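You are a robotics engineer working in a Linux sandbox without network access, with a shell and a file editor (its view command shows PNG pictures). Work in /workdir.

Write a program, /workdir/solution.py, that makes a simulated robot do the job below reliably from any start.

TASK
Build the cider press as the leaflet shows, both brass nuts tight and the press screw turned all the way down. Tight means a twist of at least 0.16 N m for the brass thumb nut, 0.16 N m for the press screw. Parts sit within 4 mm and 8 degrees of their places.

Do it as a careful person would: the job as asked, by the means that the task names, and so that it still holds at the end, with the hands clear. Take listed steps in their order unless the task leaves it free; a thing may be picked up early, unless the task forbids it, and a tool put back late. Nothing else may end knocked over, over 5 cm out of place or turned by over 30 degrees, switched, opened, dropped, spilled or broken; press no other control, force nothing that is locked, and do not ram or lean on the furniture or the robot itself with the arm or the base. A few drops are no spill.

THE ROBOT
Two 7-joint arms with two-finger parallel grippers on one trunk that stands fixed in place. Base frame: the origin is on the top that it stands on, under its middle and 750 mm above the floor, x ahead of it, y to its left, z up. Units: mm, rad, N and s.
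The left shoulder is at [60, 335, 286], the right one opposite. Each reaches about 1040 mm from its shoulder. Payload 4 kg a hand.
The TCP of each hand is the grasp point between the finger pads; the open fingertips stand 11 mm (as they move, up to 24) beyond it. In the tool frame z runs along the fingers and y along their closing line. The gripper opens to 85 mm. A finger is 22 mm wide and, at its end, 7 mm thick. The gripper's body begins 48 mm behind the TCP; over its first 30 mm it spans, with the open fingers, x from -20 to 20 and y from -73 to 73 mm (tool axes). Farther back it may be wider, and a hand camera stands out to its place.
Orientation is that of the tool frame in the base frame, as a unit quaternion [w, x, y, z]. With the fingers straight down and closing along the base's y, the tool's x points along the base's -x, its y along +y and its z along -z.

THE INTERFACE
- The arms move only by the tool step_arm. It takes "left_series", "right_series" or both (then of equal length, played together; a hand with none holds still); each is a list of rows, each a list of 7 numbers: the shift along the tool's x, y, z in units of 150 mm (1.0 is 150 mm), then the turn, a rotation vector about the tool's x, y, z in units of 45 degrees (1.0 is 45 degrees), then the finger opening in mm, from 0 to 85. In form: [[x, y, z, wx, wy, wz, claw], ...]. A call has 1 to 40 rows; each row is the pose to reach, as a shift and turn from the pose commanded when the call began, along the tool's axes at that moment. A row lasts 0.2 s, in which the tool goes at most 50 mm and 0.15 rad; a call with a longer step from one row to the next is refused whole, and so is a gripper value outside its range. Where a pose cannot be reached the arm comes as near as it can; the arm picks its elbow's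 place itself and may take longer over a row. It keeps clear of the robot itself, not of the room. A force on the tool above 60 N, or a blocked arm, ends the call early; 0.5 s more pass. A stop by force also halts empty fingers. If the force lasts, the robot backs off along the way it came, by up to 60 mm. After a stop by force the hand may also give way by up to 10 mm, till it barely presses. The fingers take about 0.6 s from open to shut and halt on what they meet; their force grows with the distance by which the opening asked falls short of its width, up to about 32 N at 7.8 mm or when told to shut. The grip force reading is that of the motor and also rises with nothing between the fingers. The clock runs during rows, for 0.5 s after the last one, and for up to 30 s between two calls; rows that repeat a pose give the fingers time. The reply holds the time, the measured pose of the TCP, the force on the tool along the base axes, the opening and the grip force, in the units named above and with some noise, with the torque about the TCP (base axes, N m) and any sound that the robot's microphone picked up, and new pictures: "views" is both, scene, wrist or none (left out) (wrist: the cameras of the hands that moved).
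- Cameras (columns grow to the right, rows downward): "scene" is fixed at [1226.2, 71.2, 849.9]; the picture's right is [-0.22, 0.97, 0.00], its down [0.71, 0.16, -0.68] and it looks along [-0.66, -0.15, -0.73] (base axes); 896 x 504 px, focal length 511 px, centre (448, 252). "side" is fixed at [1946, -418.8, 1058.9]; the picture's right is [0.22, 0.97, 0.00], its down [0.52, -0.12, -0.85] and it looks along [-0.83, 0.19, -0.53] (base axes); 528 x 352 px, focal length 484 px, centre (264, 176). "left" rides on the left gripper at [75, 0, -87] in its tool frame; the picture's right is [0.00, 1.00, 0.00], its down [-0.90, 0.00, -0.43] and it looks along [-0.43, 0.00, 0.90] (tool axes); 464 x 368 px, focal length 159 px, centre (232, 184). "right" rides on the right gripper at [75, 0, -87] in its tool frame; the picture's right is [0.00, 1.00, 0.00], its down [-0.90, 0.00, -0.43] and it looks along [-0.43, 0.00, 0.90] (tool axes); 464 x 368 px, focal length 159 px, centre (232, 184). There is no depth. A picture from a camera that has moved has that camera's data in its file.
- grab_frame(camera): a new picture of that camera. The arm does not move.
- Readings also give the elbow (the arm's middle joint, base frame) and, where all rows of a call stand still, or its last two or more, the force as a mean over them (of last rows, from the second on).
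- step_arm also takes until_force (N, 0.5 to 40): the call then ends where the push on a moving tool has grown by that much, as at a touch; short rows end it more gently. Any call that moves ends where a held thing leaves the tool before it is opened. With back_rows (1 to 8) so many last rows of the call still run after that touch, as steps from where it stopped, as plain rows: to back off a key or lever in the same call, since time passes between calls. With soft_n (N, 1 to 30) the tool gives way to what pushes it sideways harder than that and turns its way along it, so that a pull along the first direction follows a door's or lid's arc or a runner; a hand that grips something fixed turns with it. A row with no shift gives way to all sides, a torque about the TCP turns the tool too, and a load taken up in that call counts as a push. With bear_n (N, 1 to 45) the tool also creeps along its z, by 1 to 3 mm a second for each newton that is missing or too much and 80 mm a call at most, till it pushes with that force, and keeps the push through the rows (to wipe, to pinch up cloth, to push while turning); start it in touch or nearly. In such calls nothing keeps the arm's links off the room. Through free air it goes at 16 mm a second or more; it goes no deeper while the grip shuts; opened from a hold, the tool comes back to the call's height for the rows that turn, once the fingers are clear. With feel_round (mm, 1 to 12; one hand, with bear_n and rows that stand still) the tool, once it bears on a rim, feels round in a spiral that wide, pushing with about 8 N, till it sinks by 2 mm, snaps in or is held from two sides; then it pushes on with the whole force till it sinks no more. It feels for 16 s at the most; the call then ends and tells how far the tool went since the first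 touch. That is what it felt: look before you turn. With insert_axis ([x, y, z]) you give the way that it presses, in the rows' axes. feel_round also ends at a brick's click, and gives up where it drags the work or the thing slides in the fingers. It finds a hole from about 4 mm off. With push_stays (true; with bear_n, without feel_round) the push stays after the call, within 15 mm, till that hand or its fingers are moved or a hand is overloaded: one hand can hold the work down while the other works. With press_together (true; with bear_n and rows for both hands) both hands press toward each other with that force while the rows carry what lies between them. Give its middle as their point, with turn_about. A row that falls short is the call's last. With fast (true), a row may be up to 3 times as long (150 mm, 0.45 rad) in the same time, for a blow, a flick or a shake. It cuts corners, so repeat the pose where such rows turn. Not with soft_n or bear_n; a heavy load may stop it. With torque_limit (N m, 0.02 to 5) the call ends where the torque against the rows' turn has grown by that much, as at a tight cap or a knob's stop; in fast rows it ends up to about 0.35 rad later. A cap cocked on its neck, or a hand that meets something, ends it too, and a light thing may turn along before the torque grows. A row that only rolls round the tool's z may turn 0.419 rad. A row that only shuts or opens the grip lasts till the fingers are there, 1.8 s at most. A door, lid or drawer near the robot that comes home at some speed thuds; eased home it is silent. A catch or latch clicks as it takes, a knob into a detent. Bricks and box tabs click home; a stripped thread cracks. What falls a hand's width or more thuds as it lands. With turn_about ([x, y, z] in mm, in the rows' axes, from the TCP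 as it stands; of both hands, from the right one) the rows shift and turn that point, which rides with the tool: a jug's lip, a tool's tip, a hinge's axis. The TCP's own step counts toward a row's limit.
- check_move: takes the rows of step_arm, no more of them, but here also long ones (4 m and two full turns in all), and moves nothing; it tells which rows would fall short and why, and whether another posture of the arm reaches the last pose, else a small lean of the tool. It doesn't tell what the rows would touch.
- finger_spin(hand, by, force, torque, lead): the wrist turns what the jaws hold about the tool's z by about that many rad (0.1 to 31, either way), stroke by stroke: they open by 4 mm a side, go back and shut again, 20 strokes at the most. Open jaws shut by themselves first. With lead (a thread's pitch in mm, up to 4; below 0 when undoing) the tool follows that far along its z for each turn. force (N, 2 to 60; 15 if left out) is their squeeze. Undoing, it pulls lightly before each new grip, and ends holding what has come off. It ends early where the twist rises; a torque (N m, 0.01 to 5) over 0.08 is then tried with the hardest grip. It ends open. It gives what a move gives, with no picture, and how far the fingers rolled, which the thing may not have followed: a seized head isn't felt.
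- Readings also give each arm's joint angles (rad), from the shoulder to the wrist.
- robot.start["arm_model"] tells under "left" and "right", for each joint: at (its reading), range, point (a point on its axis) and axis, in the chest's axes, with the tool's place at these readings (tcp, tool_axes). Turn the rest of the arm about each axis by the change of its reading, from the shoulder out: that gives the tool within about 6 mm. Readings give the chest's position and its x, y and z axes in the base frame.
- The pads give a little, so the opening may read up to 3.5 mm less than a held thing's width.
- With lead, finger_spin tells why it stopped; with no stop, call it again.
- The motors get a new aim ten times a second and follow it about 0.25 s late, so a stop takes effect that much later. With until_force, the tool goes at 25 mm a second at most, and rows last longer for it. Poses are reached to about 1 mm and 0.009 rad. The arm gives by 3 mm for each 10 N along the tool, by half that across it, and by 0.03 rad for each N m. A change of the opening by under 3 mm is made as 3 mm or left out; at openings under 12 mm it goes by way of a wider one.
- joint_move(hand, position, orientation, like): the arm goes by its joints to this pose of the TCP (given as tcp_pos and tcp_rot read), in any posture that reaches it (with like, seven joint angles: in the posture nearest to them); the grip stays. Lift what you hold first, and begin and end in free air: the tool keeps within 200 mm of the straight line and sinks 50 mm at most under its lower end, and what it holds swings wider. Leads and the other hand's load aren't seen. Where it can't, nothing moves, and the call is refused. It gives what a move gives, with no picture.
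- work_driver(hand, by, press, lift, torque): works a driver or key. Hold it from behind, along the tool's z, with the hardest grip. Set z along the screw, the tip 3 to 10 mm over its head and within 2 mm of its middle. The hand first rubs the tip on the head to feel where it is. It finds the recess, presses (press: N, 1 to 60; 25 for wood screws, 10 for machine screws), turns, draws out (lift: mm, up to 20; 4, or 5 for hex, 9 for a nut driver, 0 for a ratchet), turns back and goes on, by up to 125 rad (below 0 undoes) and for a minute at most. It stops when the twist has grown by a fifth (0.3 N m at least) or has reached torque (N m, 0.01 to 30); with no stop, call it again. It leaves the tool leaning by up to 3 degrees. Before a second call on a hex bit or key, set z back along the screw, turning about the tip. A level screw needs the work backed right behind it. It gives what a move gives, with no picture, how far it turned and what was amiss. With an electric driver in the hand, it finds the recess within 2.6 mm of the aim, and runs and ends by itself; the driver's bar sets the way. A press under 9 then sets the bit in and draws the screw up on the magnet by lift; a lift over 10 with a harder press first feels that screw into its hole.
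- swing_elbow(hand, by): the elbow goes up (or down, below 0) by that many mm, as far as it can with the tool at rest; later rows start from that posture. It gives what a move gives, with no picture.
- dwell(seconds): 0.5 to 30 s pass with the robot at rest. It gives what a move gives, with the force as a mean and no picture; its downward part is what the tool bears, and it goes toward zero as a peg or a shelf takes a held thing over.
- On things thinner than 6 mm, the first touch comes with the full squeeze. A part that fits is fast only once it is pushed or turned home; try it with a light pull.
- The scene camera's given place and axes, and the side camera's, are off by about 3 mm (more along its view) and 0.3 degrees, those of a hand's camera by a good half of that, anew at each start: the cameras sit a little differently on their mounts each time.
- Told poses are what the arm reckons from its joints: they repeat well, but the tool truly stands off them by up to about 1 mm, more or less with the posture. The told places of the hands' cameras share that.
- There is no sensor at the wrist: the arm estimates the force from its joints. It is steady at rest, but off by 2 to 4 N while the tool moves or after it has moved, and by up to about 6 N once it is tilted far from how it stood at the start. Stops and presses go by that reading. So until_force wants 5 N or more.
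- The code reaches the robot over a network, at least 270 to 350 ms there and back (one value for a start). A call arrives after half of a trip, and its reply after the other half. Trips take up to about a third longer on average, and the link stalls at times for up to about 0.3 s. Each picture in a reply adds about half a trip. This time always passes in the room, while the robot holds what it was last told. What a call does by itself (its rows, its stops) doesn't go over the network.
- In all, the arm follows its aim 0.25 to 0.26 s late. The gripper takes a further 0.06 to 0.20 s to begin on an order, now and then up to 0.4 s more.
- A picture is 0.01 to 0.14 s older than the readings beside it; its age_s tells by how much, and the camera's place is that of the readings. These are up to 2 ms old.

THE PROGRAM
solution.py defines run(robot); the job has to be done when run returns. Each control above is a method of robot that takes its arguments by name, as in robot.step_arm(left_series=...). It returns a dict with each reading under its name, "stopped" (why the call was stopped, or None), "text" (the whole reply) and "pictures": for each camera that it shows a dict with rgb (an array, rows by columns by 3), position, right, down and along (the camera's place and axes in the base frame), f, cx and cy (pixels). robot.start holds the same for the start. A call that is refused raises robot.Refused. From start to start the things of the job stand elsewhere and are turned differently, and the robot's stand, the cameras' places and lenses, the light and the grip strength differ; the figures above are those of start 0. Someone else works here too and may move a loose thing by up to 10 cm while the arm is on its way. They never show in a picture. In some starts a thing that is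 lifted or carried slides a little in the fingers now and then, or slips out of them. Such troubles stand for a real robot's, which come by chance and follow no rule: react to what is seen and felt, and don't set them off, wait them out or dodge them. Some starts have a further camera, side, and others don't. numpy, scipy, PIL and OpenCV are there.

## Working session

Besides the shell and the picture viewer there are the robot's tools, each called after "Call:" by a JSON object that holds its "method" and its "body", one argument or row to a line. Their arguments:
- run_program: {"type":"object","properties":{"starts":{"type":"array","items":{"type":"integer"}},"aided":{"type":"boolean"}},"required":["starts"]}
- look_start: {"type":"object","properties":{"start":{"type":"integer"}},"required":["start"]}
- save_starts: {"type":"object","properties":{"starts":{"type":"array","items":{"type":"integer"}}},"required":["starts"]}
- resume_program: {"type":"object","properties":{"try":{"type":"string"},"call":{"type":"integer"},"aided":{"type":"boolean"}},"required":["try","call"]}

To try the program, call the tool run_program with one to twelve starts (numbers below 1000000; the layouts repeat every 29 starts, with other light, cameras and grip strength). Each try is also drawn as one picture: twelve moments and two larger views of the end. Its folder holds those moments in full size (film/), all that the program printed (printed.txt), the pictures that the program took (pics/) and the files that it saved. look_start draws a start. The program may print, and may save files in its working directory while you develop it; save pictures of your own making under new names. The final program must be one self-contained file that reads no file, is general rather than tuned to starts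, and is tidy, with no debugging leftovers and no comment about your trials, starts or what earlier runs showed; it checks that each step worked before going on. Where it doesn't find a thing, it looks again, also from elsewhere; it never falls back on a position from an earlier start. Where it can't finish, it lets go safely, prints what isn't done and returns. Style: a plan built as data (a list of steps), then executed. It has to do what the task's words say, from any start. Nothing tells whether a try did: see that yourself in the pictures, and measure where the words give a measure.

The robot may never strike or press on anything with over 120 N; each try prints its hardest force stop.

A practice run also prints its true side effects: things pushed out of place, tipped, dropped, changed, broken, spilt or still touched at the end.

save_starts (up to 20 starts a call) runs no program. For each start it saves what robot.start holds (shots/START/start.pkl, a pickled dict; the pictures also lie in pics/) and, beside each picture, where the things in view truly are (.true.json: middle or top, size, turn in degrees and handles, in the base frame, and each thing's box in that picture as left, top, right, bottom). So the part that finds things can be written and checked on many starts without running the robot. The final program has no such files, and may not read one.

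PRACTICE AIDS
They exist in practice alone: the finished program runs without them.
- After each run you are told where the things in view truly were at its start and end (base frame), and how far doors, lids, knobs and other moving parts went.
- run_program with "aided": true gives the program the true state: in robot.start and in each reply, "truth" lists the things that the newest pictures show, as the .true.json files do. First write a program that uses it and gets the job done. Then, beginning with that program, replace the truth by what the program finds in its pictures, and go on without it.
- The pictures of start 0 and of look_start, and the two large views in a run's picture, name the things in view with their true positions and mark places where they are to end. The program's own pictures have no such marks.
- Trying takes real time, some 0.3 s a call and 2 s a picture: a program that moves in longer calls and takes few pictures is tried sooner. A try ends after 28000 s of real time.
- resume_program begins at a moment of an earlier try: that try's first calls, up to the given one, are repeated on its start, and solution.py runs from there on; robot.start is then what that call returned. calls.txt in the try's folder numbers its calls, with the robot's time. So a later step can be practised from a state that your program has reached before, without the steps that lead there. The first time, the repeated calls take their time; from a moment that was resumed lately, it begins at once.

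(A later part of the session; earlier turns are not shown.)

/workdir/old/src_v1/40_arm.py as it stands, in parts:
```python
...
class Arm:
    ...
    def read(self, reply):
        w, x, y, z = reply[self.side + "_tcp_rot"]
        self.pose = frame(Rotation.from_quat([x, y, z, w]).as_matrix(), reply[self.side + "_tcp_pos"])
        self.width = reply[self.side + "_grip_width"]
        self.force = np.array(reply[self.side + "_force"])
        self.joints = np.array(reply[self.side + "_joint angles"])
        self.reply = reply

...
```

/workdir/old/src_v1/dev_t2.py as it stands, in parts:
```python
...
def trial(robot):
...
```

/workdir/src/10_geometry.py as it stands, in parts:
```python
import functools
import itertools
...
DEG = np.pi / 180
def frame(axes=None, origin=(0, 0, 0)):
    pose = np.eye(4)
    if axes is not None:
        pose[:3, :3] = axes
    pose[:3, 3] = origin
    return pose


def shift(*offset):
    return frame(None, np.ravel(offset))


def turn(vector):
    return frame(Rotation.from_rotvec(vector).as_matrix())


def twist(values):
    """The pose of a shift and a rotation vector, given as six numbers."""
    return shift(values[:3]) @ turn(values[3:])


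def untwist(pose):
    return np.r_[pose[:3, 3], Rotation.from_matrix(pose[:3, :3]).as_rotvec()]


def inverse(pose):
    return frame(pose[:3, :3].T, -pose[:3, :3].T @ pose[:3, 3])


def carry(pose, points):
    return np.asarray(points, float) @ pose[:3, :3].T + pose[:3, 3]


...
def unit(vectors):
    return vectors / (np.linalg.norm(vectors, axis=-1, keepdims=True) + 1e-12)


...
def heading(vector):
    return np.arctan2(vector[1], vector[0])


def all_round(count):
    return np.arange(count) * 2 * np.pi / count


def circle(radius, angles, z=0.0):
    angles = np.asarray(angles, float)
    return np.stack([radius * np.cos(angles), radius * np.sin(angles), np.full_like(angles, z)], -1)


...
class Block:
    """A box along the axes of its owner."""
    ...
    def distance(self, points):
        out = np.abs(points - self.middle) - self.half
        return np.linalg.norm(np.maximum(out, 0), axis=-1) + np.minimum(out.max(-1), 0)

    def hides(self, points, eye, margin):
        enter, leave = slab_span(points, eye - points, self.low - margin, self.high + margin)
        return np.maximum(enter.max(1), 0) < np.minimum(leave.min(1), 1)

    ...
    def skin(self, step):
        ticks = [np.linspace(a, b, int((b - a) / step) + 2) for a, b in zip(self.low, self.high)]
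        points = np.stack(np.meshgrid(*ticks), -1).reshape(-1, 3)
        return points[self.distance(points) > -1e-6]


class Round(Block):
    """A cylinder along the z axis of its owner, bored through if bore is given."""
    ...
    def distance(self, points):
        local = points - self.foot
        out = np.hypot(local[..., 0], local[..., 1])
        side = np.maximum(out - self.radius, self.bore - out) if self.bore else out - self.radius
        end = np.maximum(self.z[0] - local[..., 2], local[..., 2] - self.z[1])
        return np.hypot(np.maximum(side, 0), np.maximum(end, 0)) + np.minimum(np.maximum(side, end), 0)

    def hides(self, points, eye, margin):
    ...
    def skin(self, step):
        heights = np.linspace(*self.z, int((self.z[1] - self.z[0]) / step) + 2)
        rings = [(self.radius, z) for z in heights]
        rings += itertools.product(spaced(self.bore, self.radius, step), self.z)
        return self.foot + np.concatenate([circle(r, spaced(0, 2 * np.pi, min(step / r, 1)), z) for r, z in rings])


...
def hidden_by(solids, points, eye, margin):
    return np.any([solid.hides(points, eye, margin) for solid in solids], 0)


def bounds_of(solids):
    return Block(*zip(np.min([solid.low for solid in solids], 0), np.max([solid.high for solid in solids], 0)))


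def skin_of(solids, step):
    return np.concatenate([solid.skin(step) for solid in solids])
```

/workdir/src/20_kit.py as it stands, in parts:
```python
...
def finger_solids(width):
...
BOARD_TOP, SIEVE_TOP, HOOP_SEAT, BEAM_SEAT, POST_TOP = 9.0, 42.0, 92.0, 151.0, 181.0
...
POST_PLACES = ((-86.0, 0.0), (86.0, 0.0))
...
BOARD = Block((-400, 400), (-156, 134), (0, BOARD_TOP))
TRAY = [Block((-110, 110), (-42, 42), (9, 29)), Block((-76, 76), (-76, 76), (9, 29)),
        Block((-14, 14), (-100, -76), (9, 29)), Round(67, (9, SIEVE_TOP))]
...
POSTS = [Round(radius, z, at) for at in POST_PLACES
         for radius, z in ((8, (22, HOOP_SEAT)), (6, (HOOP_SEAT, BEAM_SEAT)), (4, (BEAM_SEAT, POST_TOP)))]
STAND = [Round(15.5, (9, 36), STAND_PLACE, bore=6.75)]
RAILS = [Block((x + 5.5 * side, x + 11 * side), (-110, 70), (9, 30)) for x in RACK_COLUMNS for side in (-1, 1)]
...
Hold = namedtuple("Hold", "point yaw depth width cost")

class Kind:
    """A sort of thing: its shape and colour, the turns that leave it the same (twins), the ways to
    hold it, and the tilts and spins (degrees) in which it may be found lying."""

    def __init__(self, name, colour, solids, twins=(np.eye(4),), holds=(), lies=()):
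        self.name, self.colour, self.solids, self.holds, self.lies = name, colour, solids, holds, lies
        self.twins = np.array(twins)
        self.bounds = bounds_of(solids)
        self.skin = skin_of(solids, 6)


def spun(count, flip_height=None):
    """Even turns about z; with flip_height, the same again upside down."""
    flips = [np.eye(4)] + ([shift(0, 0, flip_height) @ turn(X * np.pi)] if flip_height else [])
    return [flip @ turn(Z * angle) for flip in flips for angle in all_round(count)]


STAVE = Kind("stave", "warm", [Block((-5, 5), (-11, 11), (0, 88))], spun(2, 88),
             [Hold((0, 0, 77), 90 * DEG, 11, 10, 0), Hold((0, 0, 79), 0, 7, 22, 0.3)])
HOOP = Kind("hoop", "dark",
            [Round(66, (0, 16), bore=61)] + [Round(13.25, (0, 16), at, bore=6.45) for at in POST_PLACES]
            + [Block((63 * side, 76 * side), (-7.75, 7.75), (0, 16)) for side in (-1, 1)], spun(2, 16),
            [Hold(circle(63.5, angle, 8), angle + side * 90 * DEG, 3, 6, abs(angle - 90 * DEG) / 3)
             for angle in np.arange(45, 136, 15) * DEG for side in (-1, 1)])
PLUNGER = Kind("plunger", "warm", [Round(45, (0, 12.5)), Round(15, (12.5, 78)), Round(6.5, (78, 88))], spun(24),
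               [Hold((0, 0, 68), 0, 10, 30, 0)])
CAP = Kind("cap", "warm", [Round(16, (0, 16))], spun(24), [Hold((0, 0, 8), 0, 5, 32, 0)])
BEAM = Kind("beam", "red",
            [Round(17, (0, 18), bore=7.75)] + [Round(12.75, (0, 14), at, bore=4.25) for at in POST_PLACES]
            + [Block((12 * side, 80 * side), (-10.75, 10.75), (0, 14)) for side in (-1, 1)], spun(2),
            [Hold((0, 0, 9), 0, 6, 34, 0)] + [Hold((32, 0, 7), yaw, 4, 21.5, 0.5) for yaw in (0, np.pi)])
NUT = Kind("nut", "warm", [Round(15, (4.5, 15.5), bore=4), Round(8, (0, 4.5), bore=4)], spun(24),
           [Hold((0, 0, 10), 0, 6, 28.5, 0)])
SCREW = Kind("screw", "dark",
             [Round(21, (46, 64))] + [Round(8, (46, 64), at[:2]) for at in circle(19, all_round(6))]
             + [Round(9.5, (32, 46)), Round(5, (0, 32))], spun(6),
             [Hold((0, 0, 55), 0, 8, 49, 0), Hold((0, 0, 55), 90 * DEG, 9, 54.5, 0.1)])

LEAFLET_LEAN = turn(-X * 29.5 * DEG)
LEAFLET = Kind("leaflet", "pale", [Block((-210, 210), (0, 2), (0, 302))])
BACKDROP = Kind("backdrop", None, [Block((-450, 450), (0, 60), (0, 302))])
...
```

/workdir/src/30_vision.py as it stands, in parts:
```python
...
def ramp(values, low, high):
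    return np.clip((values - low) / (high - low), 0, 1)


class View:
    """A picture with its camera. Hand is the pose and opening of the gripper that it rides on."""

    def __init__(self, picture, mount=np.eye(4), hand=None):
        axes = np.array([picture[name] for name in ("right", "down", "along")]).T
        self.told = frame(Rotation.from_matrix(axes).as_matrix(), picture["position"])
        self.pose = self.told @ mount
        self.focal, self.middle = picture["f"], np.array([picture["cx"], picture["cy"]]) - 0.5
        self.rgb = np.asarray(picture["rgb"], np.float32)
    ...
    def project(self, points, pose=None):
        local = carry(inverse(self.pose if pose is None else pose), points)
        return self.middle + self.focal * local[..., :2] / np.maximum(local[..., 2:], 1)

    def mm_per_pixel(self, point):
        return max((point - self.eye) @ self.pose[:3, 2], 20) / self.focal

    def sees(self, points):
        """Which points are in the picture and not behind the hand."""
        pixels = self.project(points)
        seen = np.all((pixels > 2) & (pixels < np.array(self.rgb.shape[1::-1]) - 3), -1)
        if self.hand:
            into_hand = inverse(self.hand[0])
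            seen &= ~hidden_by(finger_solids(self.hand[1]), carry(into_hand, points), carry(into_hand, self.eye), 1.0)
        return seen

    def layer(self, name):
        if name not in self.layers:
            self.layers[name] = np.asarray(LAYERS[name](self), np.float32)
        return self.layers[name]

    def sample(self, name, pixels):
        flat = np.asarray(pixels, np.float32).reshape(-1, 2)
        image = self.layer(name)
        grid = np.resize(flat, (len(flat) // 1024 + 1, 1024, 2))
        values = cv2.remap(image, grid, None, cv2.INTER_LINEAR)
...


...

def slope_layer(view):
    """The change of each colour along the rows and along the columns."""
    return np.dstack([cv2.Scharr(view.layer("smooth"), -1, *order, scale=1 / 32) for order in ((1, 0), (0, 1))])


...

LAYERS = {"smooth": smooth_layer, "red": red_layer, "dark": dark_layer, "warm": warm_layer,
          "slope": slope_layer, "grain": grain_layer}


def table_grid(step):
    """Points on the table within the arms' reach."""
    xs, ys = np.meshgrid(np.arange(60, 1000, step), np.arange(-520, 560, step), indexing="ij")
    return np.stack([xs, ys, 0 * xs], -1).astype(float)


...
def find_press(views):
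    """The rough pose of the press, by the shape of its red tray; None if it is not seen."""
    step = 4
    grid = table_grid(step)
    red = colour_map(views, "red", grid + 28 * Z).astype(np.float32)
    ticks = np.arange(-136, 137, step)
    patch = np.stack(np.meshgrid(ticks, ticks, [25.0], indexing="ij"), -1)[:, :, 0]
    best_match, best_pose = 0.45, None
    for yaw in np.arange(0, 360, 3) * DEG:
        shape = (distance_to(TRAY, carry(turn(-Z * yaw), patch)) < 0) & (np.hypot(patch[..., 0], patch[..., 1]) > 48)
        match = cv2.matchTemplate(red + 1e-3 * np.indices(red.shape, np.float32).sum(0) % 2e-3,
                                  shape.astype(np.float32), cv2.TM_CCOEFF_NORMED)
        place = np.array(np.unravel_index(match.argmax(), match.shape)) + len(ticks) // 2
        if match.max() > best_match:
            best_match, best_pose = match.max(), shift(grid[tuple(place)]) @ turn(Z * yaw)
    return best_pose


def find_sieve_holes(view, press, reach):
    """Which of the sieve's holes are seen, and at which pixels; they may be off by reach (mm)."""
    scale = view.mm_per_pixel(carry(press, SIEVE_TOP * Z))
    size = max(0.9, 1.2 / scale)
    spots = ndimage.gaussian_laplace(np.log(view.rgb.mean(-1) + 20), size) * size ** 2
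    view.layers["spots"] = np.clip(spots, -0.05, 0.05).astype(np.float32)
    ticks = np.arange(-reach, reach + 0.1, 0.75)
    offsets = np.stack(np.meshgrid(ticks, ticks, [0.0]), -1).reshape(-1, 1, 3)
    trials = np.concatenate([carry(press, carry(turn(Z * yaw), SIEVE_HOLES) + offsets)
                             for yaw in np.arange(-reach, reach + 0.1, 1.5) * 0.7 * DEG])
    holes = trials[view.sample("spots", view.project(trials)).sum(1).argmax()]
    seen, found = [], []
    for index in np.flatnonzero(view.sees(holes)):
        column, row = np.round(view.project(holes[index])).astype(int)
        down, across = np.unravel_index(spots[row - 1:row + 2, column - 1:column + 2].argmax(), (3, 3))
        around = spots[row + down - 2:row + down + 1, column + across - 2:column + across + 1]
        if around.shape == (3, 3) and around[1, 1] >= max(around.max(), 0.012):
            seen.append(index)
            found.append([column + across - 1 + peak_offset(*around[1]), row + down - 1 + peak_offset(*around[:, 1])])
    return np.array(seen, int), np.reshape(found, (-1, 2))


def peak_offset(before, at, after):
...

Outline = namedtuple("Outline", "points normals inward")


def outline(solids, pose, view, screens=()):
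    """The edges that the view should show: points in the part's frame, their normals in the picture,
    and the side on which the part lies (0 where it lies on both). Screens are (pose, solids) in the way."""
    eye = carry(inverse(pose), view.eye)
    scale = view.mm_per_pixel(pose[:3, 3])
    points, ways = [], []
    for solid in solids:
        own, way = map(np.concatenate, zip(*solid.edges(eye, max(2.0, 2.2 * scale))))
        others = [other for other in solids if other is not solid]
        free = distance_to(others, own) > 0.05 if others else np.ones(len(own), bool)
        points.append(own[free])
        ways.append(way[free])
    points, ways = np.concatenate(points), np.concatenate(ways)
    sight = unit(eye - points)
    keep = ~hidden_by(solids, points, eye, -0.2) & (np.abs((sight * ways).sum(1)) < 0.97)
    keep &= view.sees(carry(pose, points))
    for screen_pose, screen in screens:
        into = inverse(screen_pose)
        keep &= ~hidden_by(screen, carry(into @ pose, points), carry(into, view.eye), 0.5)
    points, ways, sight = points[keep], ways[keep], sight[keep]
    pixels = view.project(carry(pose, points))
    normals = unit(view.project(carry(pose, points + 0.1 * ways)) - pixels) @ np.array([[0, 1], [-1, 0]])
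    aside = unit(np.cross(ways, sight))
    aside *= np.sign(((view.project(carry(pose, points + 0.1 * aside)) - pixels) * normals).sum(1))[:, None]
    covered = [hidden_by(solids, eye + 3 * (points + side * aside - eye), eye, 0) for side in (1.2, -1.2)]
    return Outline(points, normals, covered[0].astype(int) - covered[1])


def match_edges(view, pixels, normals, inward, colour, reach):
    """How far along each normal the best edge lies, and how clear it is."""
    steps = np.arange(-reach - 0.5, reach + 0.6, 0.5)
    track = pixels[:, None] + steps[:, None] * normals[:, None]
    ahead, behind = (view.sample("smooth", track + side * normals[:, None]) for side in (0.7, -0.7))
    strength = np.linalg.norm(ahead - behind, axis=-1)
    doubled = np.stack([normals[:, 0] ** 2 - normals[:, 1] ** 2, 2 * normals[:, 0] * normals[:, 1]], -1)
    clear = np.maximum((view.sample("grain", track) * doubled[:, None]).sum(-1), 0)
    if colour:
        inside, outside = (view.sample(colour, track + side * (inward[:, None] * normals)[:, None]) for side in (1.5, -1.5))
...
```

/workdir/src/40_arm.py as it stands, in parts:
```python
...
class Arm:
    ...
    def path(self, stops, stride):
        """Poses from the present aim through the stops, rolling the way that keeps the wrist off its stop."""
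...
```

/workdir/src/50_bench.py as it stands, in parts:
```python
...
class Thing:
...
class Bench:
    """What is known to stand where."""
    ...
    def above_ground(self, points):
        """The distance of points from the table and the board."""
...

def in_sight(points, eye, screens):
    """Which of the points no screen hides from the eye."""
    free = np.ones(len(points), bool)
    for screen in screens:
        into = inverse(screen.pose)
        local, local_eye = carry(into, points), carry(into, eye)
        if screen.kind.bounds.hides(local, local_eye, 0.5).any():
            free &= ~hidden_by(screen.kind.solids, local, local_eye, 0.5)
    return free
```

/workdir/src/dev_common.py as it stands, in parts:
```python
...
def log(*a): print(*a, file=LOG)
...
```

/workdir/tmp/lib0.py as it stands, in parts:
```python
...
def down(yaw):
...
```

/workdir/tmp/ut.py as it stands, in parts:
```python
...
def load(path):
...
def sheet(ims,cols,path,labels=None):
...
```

View /workdir/tmp/a.png

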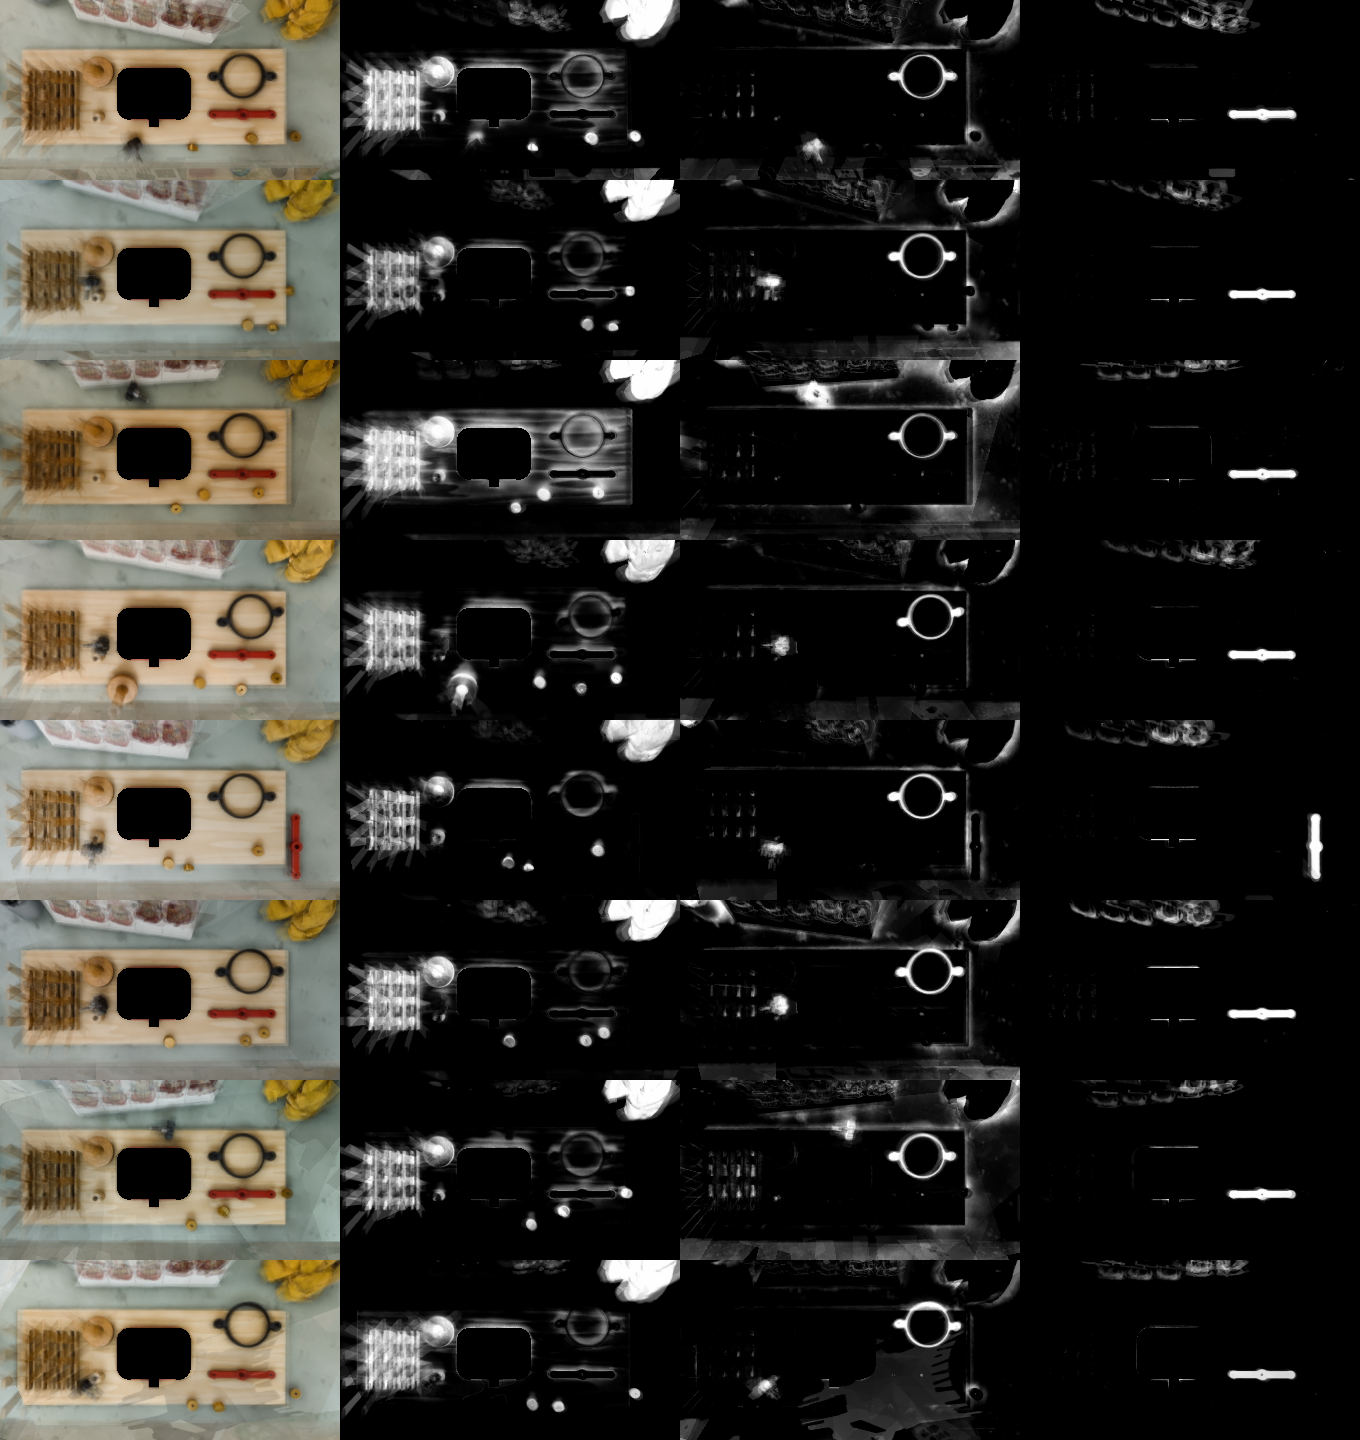

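```bash
cd /workdir && python - <<'E'
p='src/30_vision.py'
s=open(p).read()
a=s.index('def table_grid'); b=s.index('def find_sieve_holes'); c=s.index('Outline = namedtuple')
head,sieve=s[:a],s[b:c]
head=head.replace('''LAYERS = {"smooth": smooth_layer, "red": red_layer, "dark": dark_layer, "warm": warm_layer,
          "slope"''','''LAYERS = {"smooth": smooth_layer, "red": red_layer, "dark": dark_layer, "warm": warm_layer, "pale": pale_layer,
          "slope"''')
head=head.replace('''def slope_layer''','''def pale_layer(view):
    return np.log(view.layer("smooth")[..., 2] + 10)


def slope_layer''')
head=head.replace('''    def sees(self, points):''','''    def coarser(self, point, mm_per_pixel):
        """The same view with pixels at least this large at the point."""
        shrink = min(1.0, self.mm_per_pixel(point) / mm_per_pixel)
        small = copy.copy(self)
        small.rgb = cv2.resize(self.rgb, None, fx=shrink, fy=shrink, interpolation=cv2.INTER_AREA)
        small.focal, small.middle, small.layers = self.focal * shrink, (self.middle + 0.5) * shrink - 0.5, {}
        return small

    def sees(self, points):''')
head=head.replace('''    def sees(self, points):
        """Which points are in the picture and not behind the hand."""''','''    def sees(self, points, screens=()):
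        """Which points are in the picture, and hidden neither by the hand nor by one of these things."""''')
head=head.replace('''        if self.hand:
            into_hand = inverse(self.hand[0])
            seen &= ~hidden_by(finger_solids(self.hand[1]), carry(into_hand, points), carry(into_hand, self.eye), 1.0)
        return seen''','''        if self.hand:
            into = inverse(self.hand[0])
            seen[seen] = ~hidden_by(finger_solids(self.hand[1]), carry(into, points[seen]), carry(into, self.eye), 1.0)
        seen[seen] = in_sight(points[seen], self.eye, screens)
        return seen''')
head=head.replace('''class View:''','''def in_sight(points, eye, screens):
    """Which of the points none of these things hides from the eye."""
    free = np.ones(len(points), bool)
    for screen in screens:
        into = inverse(screen.pose)
        local, local_eye = carry(into, points), carry(into, eye)
        behind = free & screen.kind.bounds.hides(local, local_eye, 0.5)
        if behind.any():
            free[behind] = ~hidden_by(screen.kind.solids, local[behind], local_eye, 0.5)
    return free


class View:''')
tail='''Outline = namedtuple("Outline", "points normals inward")


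def outline(kind, pose, view, screens=()):
    """The edges that the view should show: points in the part's frame, their normals in the picture,
    and the side on which the part lies (0 where it lies on both)."""
    eye = carry(inverse(pose), view.eye)
    step = max(2.0, 2.2 * view.mm_per_pixel(carry(pose, kind.bounds.middle)))
    edges = [map(np.concatenate, zip(*solid.edges(eye, step))) for solid in kind.solids]
    points, ways = map(np.concatenate, zip(*edges))
    sight = unit(eye - points)
    keep = np.sum([solid.distance(points) < 0.05 for solid in kind.solids], 0) == 1
    keep &= np.abs((sight * ways).sum(1)) < 0.97
    keep[keep] = ~hidden_by(kind.solids, points[keep], eye, -0.2)
    keep[keep] = view.sees(carry(pose, points[keep]), screens)
    points, ways, sight = points[keep], ways[keep], sight[keep]
    pixels = view.project(carry(pose, points))
    normals = unit(view.project(carry(pose, points + 0.1 * ways)) - pixels) @ np.array([[0, 1], [-1, 0]])
    aside = unit(np.cross(ways, sight))
    aside *= np.sign(((view.project(carry(pose, points + 0.1 * aside)) - pixels) * normals).sum(1))[:, None]
    beside = np.r_[points + 1.2 * aside, points - 1.2 * aside]
    covered = hidden_by(kind.solids, eye + 3 * (beside - eye), eye, 0).reshape(2, -1).astype(int)
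    return Outline(points, normals, covered[0] - covered[1])


def edge_clarity(view, track, edges, colour):
    """How clearly each of the edges shows at each of the pixels in its row of the track."""
    normals, inward = edges.normals[:, None], edges.inward[:, None]
    doubled = np.stack([normals[..., 0] ** 2 - normals[..., 1] ** 2, 2 * normals[..., 0] * normals[..., 1]], -1)
    along = np.maximum((view.sample("grain", track) * doubled).sum(-1), 0)
    inside, outside = (view.sample(colour, track + side * inward[..., None] * normals) for side in (1.5, -1.5))
    return along * np.where(inward, ramp(inside - outside, -0.6, 0.3), 0.5)


def match_edges(view, pixels, edges, colour, reach):
    """How far along each normal the best edge lies, and how clear it is."""
    steps = np.arange(-reach - 0.5, reach + 0.6, 0.5)
    track = pixels[:, None] + steps[:, None] * edges.normals[:, None]
    ahead, behind = (view.sample("smooth", track + side * edges.normals[:, None]) for side in (0.7, -0.7))
    strength = np.linalg.norm(ahead - behind, axis=-1)
    clear = edge_clarity(view, track, edges, colour)
    peak = (strength[:, 1:-1] >= strength[:, :-2]) & (strength[:, 1:-1] >= strength[:, 2:])
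    merit = peak * (clear * np.sqrt(strength) * np.exp(-0.8 * (steps / reach) ** 2))[:, 1:-1]
    rows, best = np.arange(len(pixels)), merit.argmax(1) + 1
    offsets = steps[best] + 0.5 * peak_offset(*(strength[rows, best + k] for k in (-1, 0, 1)))
    return offsets, clear[rows, best] * (merit.max(1) > 0)


Fit = namedtuple("Fit", "kind pose support")


def refine(kind, pose, views, play, screens=(), pivot=None, reaches=(4, 3, 2, 1.5, 1.5)):
    """Moves the part's model until its edges lie on those of the pictures. Play is how far it may be off
    along and about the axes of the pivot. Support is the share of its edges that are then borne out."""
    pivot = shift(carry(pose, kind.core)) if pivot is None else pivot
    hung, moved, support = inverse(pivot) @ pose, np.zeros(6), 0.0
    firmness = np.diag(np.r_[1 / np.square(play), 1 / 0.3 ** 2])
    for reach in reaches:
        slopes, offsets, clears = [], [], []
        for view in views:
            edges = outline(kind, pose, view, screens)
            if len(edges.points) < 6:
                continue
            points = carry(pose, edges.points)
            pixels = view.project(points)
            offset, clear = match_edges(view, pixels, edges, kind.colour, reach)
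            pull = np.stack([((view.project(points + 0.01 * axis) - pixels) * edges.normals).sum(1) / 0.01
                             for axis in pivot[:3, :3].T], 1)
            slopes.append(np.c_[pull, np.cross(carry(inverse(pivot), points) - moved[:3], pull), edges.inward])
            offsets.append(offset)
            clears.append(clear)
        if not slopes:
            return Fit(kind, pose, 0.0)
        slopes, offsets, clears = map(np.concatenate, (slopes, offsets, clears))
        step = np.zeros(7)
        for tolerance in np.geomspace(reach, 0.25 * reach, 5):
            weights = clears / (1 + ((offsets - slopes @ step) / tolerance) ** 2) ** 2
            step = np.linalg.solve(slopes.T * weights @ slopes + firmness,
                                   slopes.T * weights @ offsets - firmness @ np.r_[moved, 0])
        moved = moved + step[:6]
        pose = pivot @ twist(moved) @ hung
        support = np.mean(ramp(clears, 0.05, 0.4) * np.exp(-((offsets - slopes @ step) / 0.7) ** 2))
    return Fit(kind, pose, support)
'''
open(p,'w').write(head+sieve+tail)

p='src/10_geometry.py'
s=open(p).read()
s=s.replace('import functools','import copy\nimport functools')
open(p,'w').write(s)

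p='src/50_bench.py'
s=open(p).read()
s=s[:s.index('\n\ndef in_sight')]
open(p,'w').write(s)

p='src/20_kit.py'
s=open(p).read()
a=s.index('class Kind:')
s=s[:a]+'''class Kind:
    """A sort of thing. Core is the height of its bulk, and twins are the turns that leave it the same.
    Lies are the tilts, each with a spin about its own axis (degrees), in which it may be found."""

    def __init__(self, name, colour, solids, core=0.0, twins=(np.eye(4),), holds=(), lies=()):
        self.name, self.colour, self.solids, self.holds = name, colour, solids, holds
        self.core, self.twins = core * Z, np.array(twins)
        self.bounds = bounds_of(solids)
        self.skin = skin_of(solids, 6)
        self.attitudes = [attitude for tilt, spin in lies for attitude in self.lying(tilt * DEG, spin * DEG)]

    def lying(self, tilt, spin):
        """Its poses on the ground at this tilt and spin, facing all ways, with the core over the origin."""
        pose = turn(Y * tilt) @ turn(Z * spin) @ shift(-self.core)
        pose = shift(0, 0, -carry(pose, self.skin)[:, 2].min()) @ pose
        reach = np.linalg.norm(carry(pose, self.skin)[:, :2], axis=1).max()
        poses = []
        for yaw in all_round(12 * int(np.ceil(reach / 22))):
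            turned = turn(Z * yaw) @ pose
            if not any(np.allclose(turned @ self.twins, other, atol=0.01, rtol=0) for other in poses):
                poses.append(turned)
        return poses


def spun(count, flip_height=None):
    """Even turns about z; with flip_height, the same again upside down."""
    flips = [np.eye(4)] + ([shift(0, 0, flip_height) @ turn(X * np.pi)] if flip_height else [])
    return [flip @ turn(Z * angle) for flip in flips for angle in all_round(count)]


DISC_LIES = [(tilt, 0) for tilt in (0, 15, 30, 45, 90, 180)]
STAVE = Kind("stave", "warm", [Block((-5, 5), (-11, 11), (0, 88))], 44, spun(2, 88),
             [Hold((0, 0, 77), 90 * DEG, 11, 10, 0), Hold((0, 0, 79), 0, 7, 22, 0.3)],
             [(0, 0), (90, 0), (90, 90)])
HOOP = Kind("hoop", "dark",
            [Round(66, (0, 16), bore=61)] + [Round(13.25, (0, 16), at, bore=6.45) for at in POST_PLACES]
            + [Block((63 * side, 76 * side), (-7.75, 7.75), (0, 16)) for side in (-1, 1)], 8, spun(2, 16),
            [Hold(circle(63.5, angle, 8), angle + side * 90 * DEG, 3, 6, abs(angle - 90 * DEG) / 3)
             for angle in np.arange(45, 136, 15) * DEG for side in (-1, 1)], [(0, 0)])
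PLUNGER = Kind("plunger", "warm", [Round(45, (0, 12.5)), Round(15, (12.5, 78)), Round(6.5, (78, 88))], 12, spun(24),
               [Hold((0, 0, 68), 0, 10, 30, 0)], [(0, 0), (10, 0), (115, 0)])
CAP = Kind("cap", "warm", [Round(16, (0, 16))], 8, spun(24), [Hold((0, 0, 8), 0, 5, 32, 0)], DISC_LIES[:-1])
BEAM = Kind("beam", "red",
            [Round(17, (0, 18), bore=7.75)] + [Round(12.75, (0, 14), at, bore=4.25) for at in POST_PLACES]
            + [Block((12 * side, 80 * side), (-10.75, 10.75), (0, 14)) for side in (-1, 1)], 9, spun(2),
            [Hold((0, 0, 9), 0, 6, 34, 0)] + [Hold((32, 0, 7), yaw, 4, 21.5, 0.5) for yaw in (0, np.pi)], [(0, 0)])
NUT = Kind("nut", "warm", [Round(15, (4.5, 15.5), bore=4), Round(8, (0, 4.5), bore=4)], 10, spun(24),
           [Hold((0, 0, 10), 0, 6, 28.5, 0)], DISC_LIES)
SCREW = Kind("screw", "dark",
             [Round(21, (46, 64))] + [Round(8, (46, 64), at[:2]) for at in circle(19, all_round(6))]
             + [Round(9.5, (32, 46)), Round(5, (0, 32))], 53, spun(6),
             [Hold((0, 0, 55), 0, 8, 49, 0), Hold((0, 0, 55), 90 * DEG, 9, 54.5, 0.1)],
             [(0, 0), (68, 30), (90, 30), (110, 30), (180, 0)])

BASE = Kind("base", "red", TRAY + POSTS)
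RACK = Kind("rack", None, RAILS + STAND)
LEAFLET_LEAN = turn(-X * 29.5 * DEG)
LEAFLET = Kind("leaflet", "pale", [Block((-210, 210), (0, 2), (0, 302))])
BACKDROP = Kind("backdrop", None, [Block((-450, 450), (0, 60), (0, 302))])
'''
s=s.replace("if not any(np.allclose(turned @ self.twins, other, atol=0.01, rtol=0) for other in poses):","if all(np.abs(turned @ self.twins - other).max((1, 2)).min() > 0.01 for other in poses):")
open(p,'w').write(s)
E
cat > src/60_find.py <<'E'


# ---------------------------------------------------------------- finding

MAP_STEP = 3.0


def plane_grid(xs, ys):
    return np.stack(np.meshgrid(xs, ys, [0.0], indexing="ij"), -1)[:, :, 0]


def colour_map(views, colour, points, screens=()):
    """How much each point has this colour, as a mean over the views that see it; near views count more."""
    flat = points.reshape(-1, 3)
    total, weight = np.zeros(len(flat)), np.full(len(flat), 1e-3)
    for view in views:
        seen = np.flatnonzero(view.sees(flat, screens))
        sharpness = np.square(view.focal / np.linalg.norm(flat[seen] - view.eye, axis=1))
        total[seen] += sharpness * view.sample(colour, view.project(flat[seen]))
        weight[seen] += sharpness
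    return (total / weight).reshape(points.shape[:-1]).astype(np.float32)


def footprint_match(values, points, band):
    """For each cell of the map, how much more the footprint of these points has the colour than its surround."""
    cells = np.round(points[:, :2] / MAP_STEP).astype(int)
    half = np.abs(cells).max() + band + 2
    inside = np.zeros((2 * half + 1,) * 2, bool)
    inside[tuple((cells + half).T)] = True
    inside = ndimage.binary_closing(inside, np.ones((3, 3)))
    around = ndimage.binary_dilation(inside, iterations=band + 1) & ~ndimage.binary_dilation(inside)
    return cv2.filter2D(values, -1, inside / inside.sum() - around / around.sum())


def find_press(views):
    """The rough pose of the press, by the shape of its red tray; None if it is not seen."""
    grid = plane_grid(np.arange(60, 1000, MAP_STEP), np.arange(-520, 560, MAP_STEP))
    red = colour_map(views, "red", grid + 28 * Z)
    tray = skin_of(TRAY, 3)
    tray = tray[np.hypot(tray[:, 0], tray[:, 1]) > 48]
    best_match, best_pose = 0.4, None
    for yaw in all_round(120):
        match = footprint_match(red, carry(turn(Z * yaw), tray), 4)
        if match.max() > best_match:
            best_match, best_pose = match.max(), shift(grid.reshape(-1, 3)[match.argmax()]) @ turn(Z * yaw)
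    return best_pose


def likely_places(kind, views, bench, count):
    """The places where the pictures have most the colour and the footprint of this kind, the best first."""
    grid = plane_grid(np.arange(-520, 620, MAP_STEP), np.arange(-260, 340, MAP_STEP))
    grid = carry(bench.press, grid)
    maps, best = {}, np.zeros(grid.shape[:2])
    for attitude in kind.attitudes:
        height = 15 * round((carry(attitude, kind.core)[2] + BOARD_TOP) / 15)
        if height not in maps:
            maps[height] = colour_map(views, kind.colour, grid + height * Z, bench.screens())
        bulk = carry(attitude, kind.skin)
        best = np.maximum(best, footprint_match(maps[height], bulk[np.abs(bulk[:, 2] + BOARD_TOP - height) < 25], 3))
    peaks = (best == ndimage.maximum_filter(best, 9)) & (best > 0.12)
    return grid[peaks][np.argsort(-best[peaks])[:count]], -np.sort(-best[peaks])[:count]


def best_views(views, point, screens, count):
    """The sharpest views that have a free sight of the point."""
    around = point + np.r_[np.eye(3), -np.eye(3)[:2]] * 12
    merits = [np.mean(view.sees(around, screens)) ** 2 / np.linalg.norm(view.eye - point) for view in views]
    return [views[k] for k in np.argsort(merits)[:-count - 1:-1] if merits[k] > 0]


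def shift_scores(kind, pose, shifts, views, screens):
    """How well the part's edges show in the views, for each of these shifts of its pose."""
    total, count = np.zeros(len(shifts)), 10
    for view in views:
        edges = outline(kind, pose, view, screens)
        core = carry(pose, kind.core)
        track = view.project(carry(pose, edges.points))[:, None] + view.project(core + shifts) - view.project(core)
        total += edge_clarity(view, track, edges, kind.colour).sum(0)
        count += len(track)
    return total / count


def locate(kind, place, views, bench, spread, ignore=None):
    """The best fit of a part whose core lies about over this place, in any way that it may lie."""
    screens = [screen for screen in bench.screens(ignore)]
    place = place * (1, 1, 0)
    views = best_views(views, place + 30 * Z, screens, 4)
    rough_views = [view.coarser(place + 20 * Z, 1.8) for view in views]
    ticks = np.arange(-spread, spread + 0.1, 2.5)
    shifts = np.concatenate([plane_grid(ticks, ticks).reshape(-1, 3) + (ground - BOARD_TOP) * Z for ground in (0, BOARD_TOP)])
    trials = []
    for attitude in kind.attitudes:
        pose = shift(place + BOARD_TOP * Z) @ frame(bench.press[:3, :3]) @ attitude
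        scores = shift_scores(kind, pose, shifts, rough_views, screens)
        trials.append((scores.max(), shift(shifts[scores.argmax()]) @ pose))
    trials.sort(key=lambda trial: -trial[0])
    fits = [refine(kind, pose, views, (3, 3, 2, 0.1, 0.1, 0.1), screens) for _, pose in trials[:4]]
    return max(fits, key=lambda fit: fit.support), trials[0][0]
E
cat > tmp/dv.py <<'E'
import sys,pickle,json,time,glob; sys.path.insert(0,'/workdir/tmp')
for _f in sorted(glob.glob('/workdir/src/[1-9][0-9]_*.py')): exec(compile(open(_f).read(),_f,'exec'))
from ut import load, sheet
from PIL import Image, ImageDraw
np.set_printoptions(precision=2,suppress=True,linewidth=200)
def mk(d):
    t=d['told']; h,w=d['rgb'].shape[:2]
    v=View(dict(right=t[:3,0],down=t[:3,1],along=t[:3,2],position=t[:3,3],f=d['f'],cx=w/2,cy=h/2,rgb=d['rgb']),hand=d['hand']); v.pose=d['pose']; v.tag=d.get('tag'); v.d=d; return v
def overlay(view,items,centre=None,half=None,size=300,screens=(),layer=None):
    # items: list of (kind,pose)
    pts=[view.project(carry(p,outline(s,p,view,screens).points)) for s,p in items]
    allp=np.concatenate(pts) if pts else np.zeros((0,2))
    if centre is None: c=(allp.min(0)+allp.max(0))/2 if len(allp) else view.middle
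    else: c=view.project(centre)
    if half is None: half=max(20,np.ptp(allp,axis=0).max()*.62) if len(allp) else 100
    k=size/2/half
    M=np.array([[k,0,size/2-k*c[0]],[0,k,size/2-k*c[1]]])
    src=view.rgb if layer is None else np.dstack([view.layer(layer)*255]*3)
    im=np.clip(cv2.warpAffine(src,M,(size,size),flags=cv2.INTER_CUBIC),0,255).astype('u1')
    for i,P in enumerate(pts):
        for q in P*k+M[:,2]: cv2.circle(im,(int(q[0]*16),int(q[1]*16)),14,[(0,255,255),(255,0,255),(0,255,0),(0,80,255)][i%4],-1,cv2.LINE_AA,4)
    return im
def views_of(run): return [mk(v) for v in pickle.load(open(sorted(glob.glob(f'/workdir/runs/{run}*'))[0]+'/views.pkl','rb'))]
def survey(run):
    V=views_of(run)
    B=Bench(); B.press=[v for v in V if 'press' in v.d][0].d['press']
    return B,[v for v in V if v.tag in('call','calr','sur')],[v for v in V if v.tag=='room'],V[0].d.get('truth')
RUNS=[r.split('/')[-1] for r in sorted(glob.glob('/workdir/runs/01[67]_*'))]
def desc(B,f):
    c=carry(inverse(B.press)@f.pose,f.kind.core); ax=(inverse(B.press)@f.pose)[:3]
    return "%s(%.1f,%.1f,%.1f t%.0f a%.0f y%.1f)"%(f.kind.name,*c,np.arccos(np.clip(ax[2,2],-1,1))/DEG,heading(ax[:,2])/DEG,heading(ax[:,0])/DEG)
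E
cat > tmp/t_find.py <<'E'
from dv import *
print([(k.name,len(k.attitudes)) for k in (STAVE,HOOP,PLUNGER,CAP,BEAM,NUT,SCREW)])
for run in RUNS[int(sys.argv[1]):int(sys.argv[2])]:
    B,vs,room,T=survey(run)
    t=time.time(); p=find_press(room); print(run,'press',untwist(inverse(B.press)@p),time.time()-t)
    for kind in (HOOP,BEAM,PLUNGER,SCREW,CAP,NUT):
        t=time.time(); P,S=likely_places(kind,vs+room,B,3); t1=time.time()-t
        for p,s in zip(P,S):
            t=time.time(); f,sc=locate(kind,p,vs,B,10)
            print('  ',carry(inverse(B.press),p)[:2].round(),'%.2f'%s,desc(B,f),'score %.2f sup %.2f'%(sc,f.support),'%.1fs %.1fs'%(t1,time.time()-t))
E
cd tmp && OMP_NUM_THREADS=1 python t_find.py 1 3
```

```text
[('stave', 42), ('hoop', 30), ('plunger', 87), ('cap', 49), ('beam', 30), ('nut', 50), ('screw', 116)]
017_start29 press [-6.21 -1.41  0.    0.    0.    0.  ] 0.5812041759490967
   [266.  55.] 0.61 hoop(266.3,53.0,16.3 t0 a-120 y0.1) score 0.65 sup 0.54 1.1s 1.2s
   [551. 337.] 0.23 hoop(536.9,336.9,8.0 t0 a0 y0.0) score 0.00 sup 0.00 1.1s 0.0s
   [617. 337.] 0.20 hoop(602.9,336.9,8.0 t0 a0 y0.0) score 0.00 sup 0.00 1.1s 0.0s
   [266. -62.] 0.78 beam(265.9,-60.9,17.9 t4 a-87 y0.2) score 0.61 sup 0.58 1.0s 0.9s
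   [ 56. 232.] 0.18 beam(54.8,231.5,19.0 t3 a25 y162.7) score 0.16 sup 0.13 1.0s 1.0s
   [-31. 268.] 0.13 beam(-23.1,262.8,17.3 t4 a48 y155.1) score 0.16 sup 0.14 1.0s 0.9s
   [371. 262.] 0.46 plunger(371.2,260.9,40.5 t114 a43 y-135.0) score 0.40 sup 0.42 2.8s 0.3s
   [440. 196.] 0.42 plunger(429.7,195.1,41.2 t117 a14 y-165.1) score 0.35 sup 0.30 2.8s 0.7s
   [-163.   67.] 0.37 plunger(-165.0,65.1,21.7 t1 a-71 y10.0) score 0.33 sup 0.41 2.8s 1.5s
   [-181.  -23.] 0.63 screw(-182.1,-22.1,34.4 t91 a83 y174.1) score 0.35 sup 0.37 2.8s 2.2s
   [191.  52.] 0.48 screw(194.3,46.2,23.5 t82 a-115 y-39.6) score 0.23 sup 0.14 2.8s 2.2s
   [-373.  337.] 0.46 screw(-371.1,335.0,33.9 t66 a-19 y38.5) score 0.19 sup 0.14 2.8s 1.9s
   [407. -50.] 0.66 cap(411.1,-50.1,15.7 t93 a-179 y0.5) score 0.32 sup 0.26 1.9s 0.4s
   [ 359. -158.] 0.60 cap(360.6,-158.4,11.4 t17 a120 y120.0) score 0.44 sup 0.32 1.9s 0.4s
   [ 281. -152.] 0.56 cap(282.7,-153.7,16.1 t1 a18 y-0.0) score 0.54 sup 0.68 1.9s 0.4s
   [407. -50.] 0.69 nut(412.8,-51.3,11.8 t28 a-6 y-0.1) score 0.38 sup 0.35 1.9s 0.5s
   [ 359. -158.] 0.62 nut(359.2,-158.2,12.5 t33 a33 y29.9) score 0.39 sup 0.33 1.9s 0.5s
   [ 281. -152.] 0.57 nut(282.8,-152.7,13.0 t12 a-88 y-90.0) score 0.40 sup 0.38 1.9s 0.5s
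017_start33 press [8.03 5.36 0.   0.   0.   0.  ] 0.5405020713806152
   [266.  55.] 0.55 hoop(265.5,52.9,17.4 t2 a-121 y-0.1) score 0.61 sup 0.60 1.0s 1.2s
   [617. 325.] 0.20 hoop(602.9,325.0,8.0 t0 a0 y-0.0) score 0.00 sup 0.00 1.0s 0.0s
   [533. 238.] 0.19 hoop(517.5,237.2,6.2 t1 a172 y174.0) score 0.12 sup 0.16 1.0s 0.4s
   [266. -62.] 0.76 beam(265.9,-61.0,16.8 t2 a-73 y0.1) score 0.63 sup 0.67 1.0s 0.9s
   [140. 328.] 0.21 beam(139.6,338.3,9.0 t1 a-153 y6.4) score 0.14 sup 0.15 1.0s 0.8s
   [116. 280.] 0.17 beam(123.4,283.9,17.0 t5 a30 y15.5) score 0.16 sup 0.13 1.0s 0.9s
   [374. 265.] 0.44 plunger(371.3,259.3,40.5 t115 a16 y-165.0) score 0.38 sup 0.39 2.9s 0.3s
   [-154.   73.] 0.37 plunger(-165.6,65.5,21.0 t1 a-39 y-169.9) score 0.28 sup 0.58 2.9s 1.6s
   [458. 202.] 0.37 plunger(442.4,203.2,19.4 t9 a-176 y170.0) score 0.28 sup 0.27 2.9s 0.7s
   [-379.  337.] 0.45 screw(-379.4,338.7,35.2 t69 a-4 y63.9) score 0.18 sup 0.17 2.9s 1.4s
   [191.  52.] 0.45 screw(193.0,46.4,24.7 t90 a-119 y-27.9) score 0.22 sup 0.16 2.9s 2.2s
   [578. 286.] 0.42 screw(579.3,298.1,24.6 t68 a-140 y-83.6) score 0.30 sup 0.52 2.9s 0.4s
   [  68. -161.] 0.61 cap(67.2,-165.1,14.2 t30 a120 y120.0) score 0.46 sup 0.47 2.0s 0.5s
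   [ 152. -122.] 0.52 cap(148.8,-122.7,16.8 t2 a-18 y0.0) score 0.58 sup 0.70 2.0s 0.5s
   [ 314. -116.] 0.45 cap(314.9,-118.3,11.0 t17 a177 y-180.0) score 0.53 sup 0.60 2.0s 0.4s
   [  68. -161.] 0.62 nut(66.7,-165.1,11.6 t14 a-88 y-90.0) score 0.52 sup 0.66 2.0s 0.6s
   [ 152. -122.] 0.51 nut(148.5,-122.4,18.9 t1 a98 y0.0) score 0.39 sup 0.40 2.0s 0.6s
   [ 314. -116.] 0.45 nut(313.2,-117.7,17.1 t3 a38 y-0.0) score 0.52 sup 0.70 2.0s 0.5s
```

```bash
cd /workdir && python - <<'E'
p='src/60_find.py'
s=open(p).read()
a=s.index('def likely_places')
s=s[:a]+'''def bench_grid(bench):
    return carry(bench.press, plane_grid(np.arange(-520, 620, MAP_STEP), np.arange(-260, 380, MAP_STEP)))


def find_leaflet(views, bench):
    """The leaflet behind the board, first by the pale strip along its foot; None if it is not seen."""
    grid = bench_grid(bench)[:, int((BOARD.high[1] + 260) / MAP_STEP):]
    pale = colour_map(views, "pale", grid + 5 * Z, bench.screens())
    strip = LEAFLET.skin[LEAFLET.skin[:, 2] < 15]
    trials = []
    for yaw in np.arange(-40, 41, 1.5) * DEG:
        match = footprint_match(pale, carry(turn(Z * yaw) @ LEAFLET_LEAN, strip), 3)
        foot = shift(grid.reshape(-1, 3)[match.argmax()]) @ frame(bench.press[:3, :3]) @ turn(Z * yaw)
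        trials.append((match.max(), foot))
    foot = max(trials, key=lambda trial: trial[0])[1]
    views = [view.coarser(foot[:3, 3], 4.0) for view in views]
    fits = [refine(LEAFLET, foot @ shift(along, -4, 0) @ LEAFLET_LEAN, views, (20, 8, 1, 0.03, 0.002, 0.05), pivot=foot)
            for along in (-40, -20, 0, 20, 40)]
    fit = max(fits, key=lambda fit: fit.support)
    return fit


def find_cloth(views, bench):
    """Whatever is warm in colour, off the board and wider than any part, as one thing; None if there is none."""
    grid = bench_grid(bench)
    warm = colour_map(views, "warm", grid + 25 * Z, bench.screens()) > 0.6
    inside = ndimage.distance_transform_edt(ndimage.binary_closing(warm, iterations=3)) * MAP_STEP
    spots = grid[::8, ::8][(inside[::8, ::8] > 52) & (bench.above_ground(grid[::8, ::8] + 40 * Z) > 39)]
    return Thing(Kind("cloth", None, [Round(72, (0, 55), at[:2]) for at in spots]), np.eye(4)) if len(spots) else None


'''+s[a:]
s=s.replace('''    grid = plane_grid(np.arange(-520, 620, MAP_STEP), np.arange(-260, 340, MAP_STEP))
    grid = carry(bench.press, grid)
    maps''','''    grid = bench_grid(bench)
    maps''')
open(p,'w').write(s)
p='src/30_vision.py'
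s=open(p).read()
s=s.replace('''    return np.log(view.layer("smooth")[..., 2] + 10)''','''    return np.log((view.layer("smooth")[..., 2] + 10) / 130)''')
s=s.replace('''support = np.mean(ramp(clears, 0.05, 0.4) * np.exp(-((offsets - slopes @ step) / 0.7) ** 2))''','''support = ramp(clears, 0.05, 0.4) @ np.exp(-((offsets - slopes @ step) / 0.7) ** 2) / (len(clears) + 15)''')
open(p,'w').write(s)
E
cat > tmp/t_leaf.py <<'E'
from dv import *
ims=[]
for run in RUNS:
    B,vs,room,T=survey(run)
    t=time.time(); f=find_leaflet(vs+room,B); t1=time.time()-t
    c=find_cloth(vs+room,B)
    print(run,desc(B,f),f.support,t1,len(c.kind.solids) if c else 0)
    ims.append(overlay(room[0],[(LEAFLET,f.pose)]+([(c.kind,c.pose)] if c else []),size=370))
sheet(ims,4,'/workdir/tmp/a.png')
E
cd tmp && OMP_NUM_THREADS=1 python t_leaf.py
```

```text
016_start10 leaflet(-29.3,194.5,4.0 t30 a79 y-10.8) 0.7250225851341525 1.1827712059020996 9
017_start29 leaflet(-70.7,218.2,3.3 t29 a75 y-14.6) 0.8049763137353297 1.242471694946289 7
017_start33 leaflet(630.8,371.8,0.0 t29 a91 y1.2) 0.1019398887103351 0.9876892566680908 7
017_start35 leaflet(-3.8,207.4,3.2 t29 a80 y-9.5) 0.769814426450471 1.2628509998321533 6
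017_start38 leaflet(-105.1,193.0,3.0 t29 a84 y-5.6) 0.7821304713149713 1.2681856155395508 6
017_start41 leaflet(-92.8,195.0,2.0 t30 a83 y-6.9) 0.6966919953351562 1.3176419734954834 6
017_start42 leaflet(-27.5,201.4,3.8 t30 a95 y5.6) 0.7521690880317674 1.263545274734497 5
017_start46 leaflet(-14.2,210.4,3.5 t30 a90 y0.1) 0.8111334773290386 1.1725640296936035 10
017_start48 leaflet(-39.7,201.3,5.2 t30 a81 y-9.3) 0.7085860661145703 1.2014684677124023 5
017_start52 leaflet(42.0,147.2,2.5 t33 a90 y0.1) 0.42810013015342474 1.2770073413848877 6
017_start55 leaflet(-46.0,185.2,4.2 t29 a93 y2.8) 0.7370281337078785 1.2244176864624023 7
```

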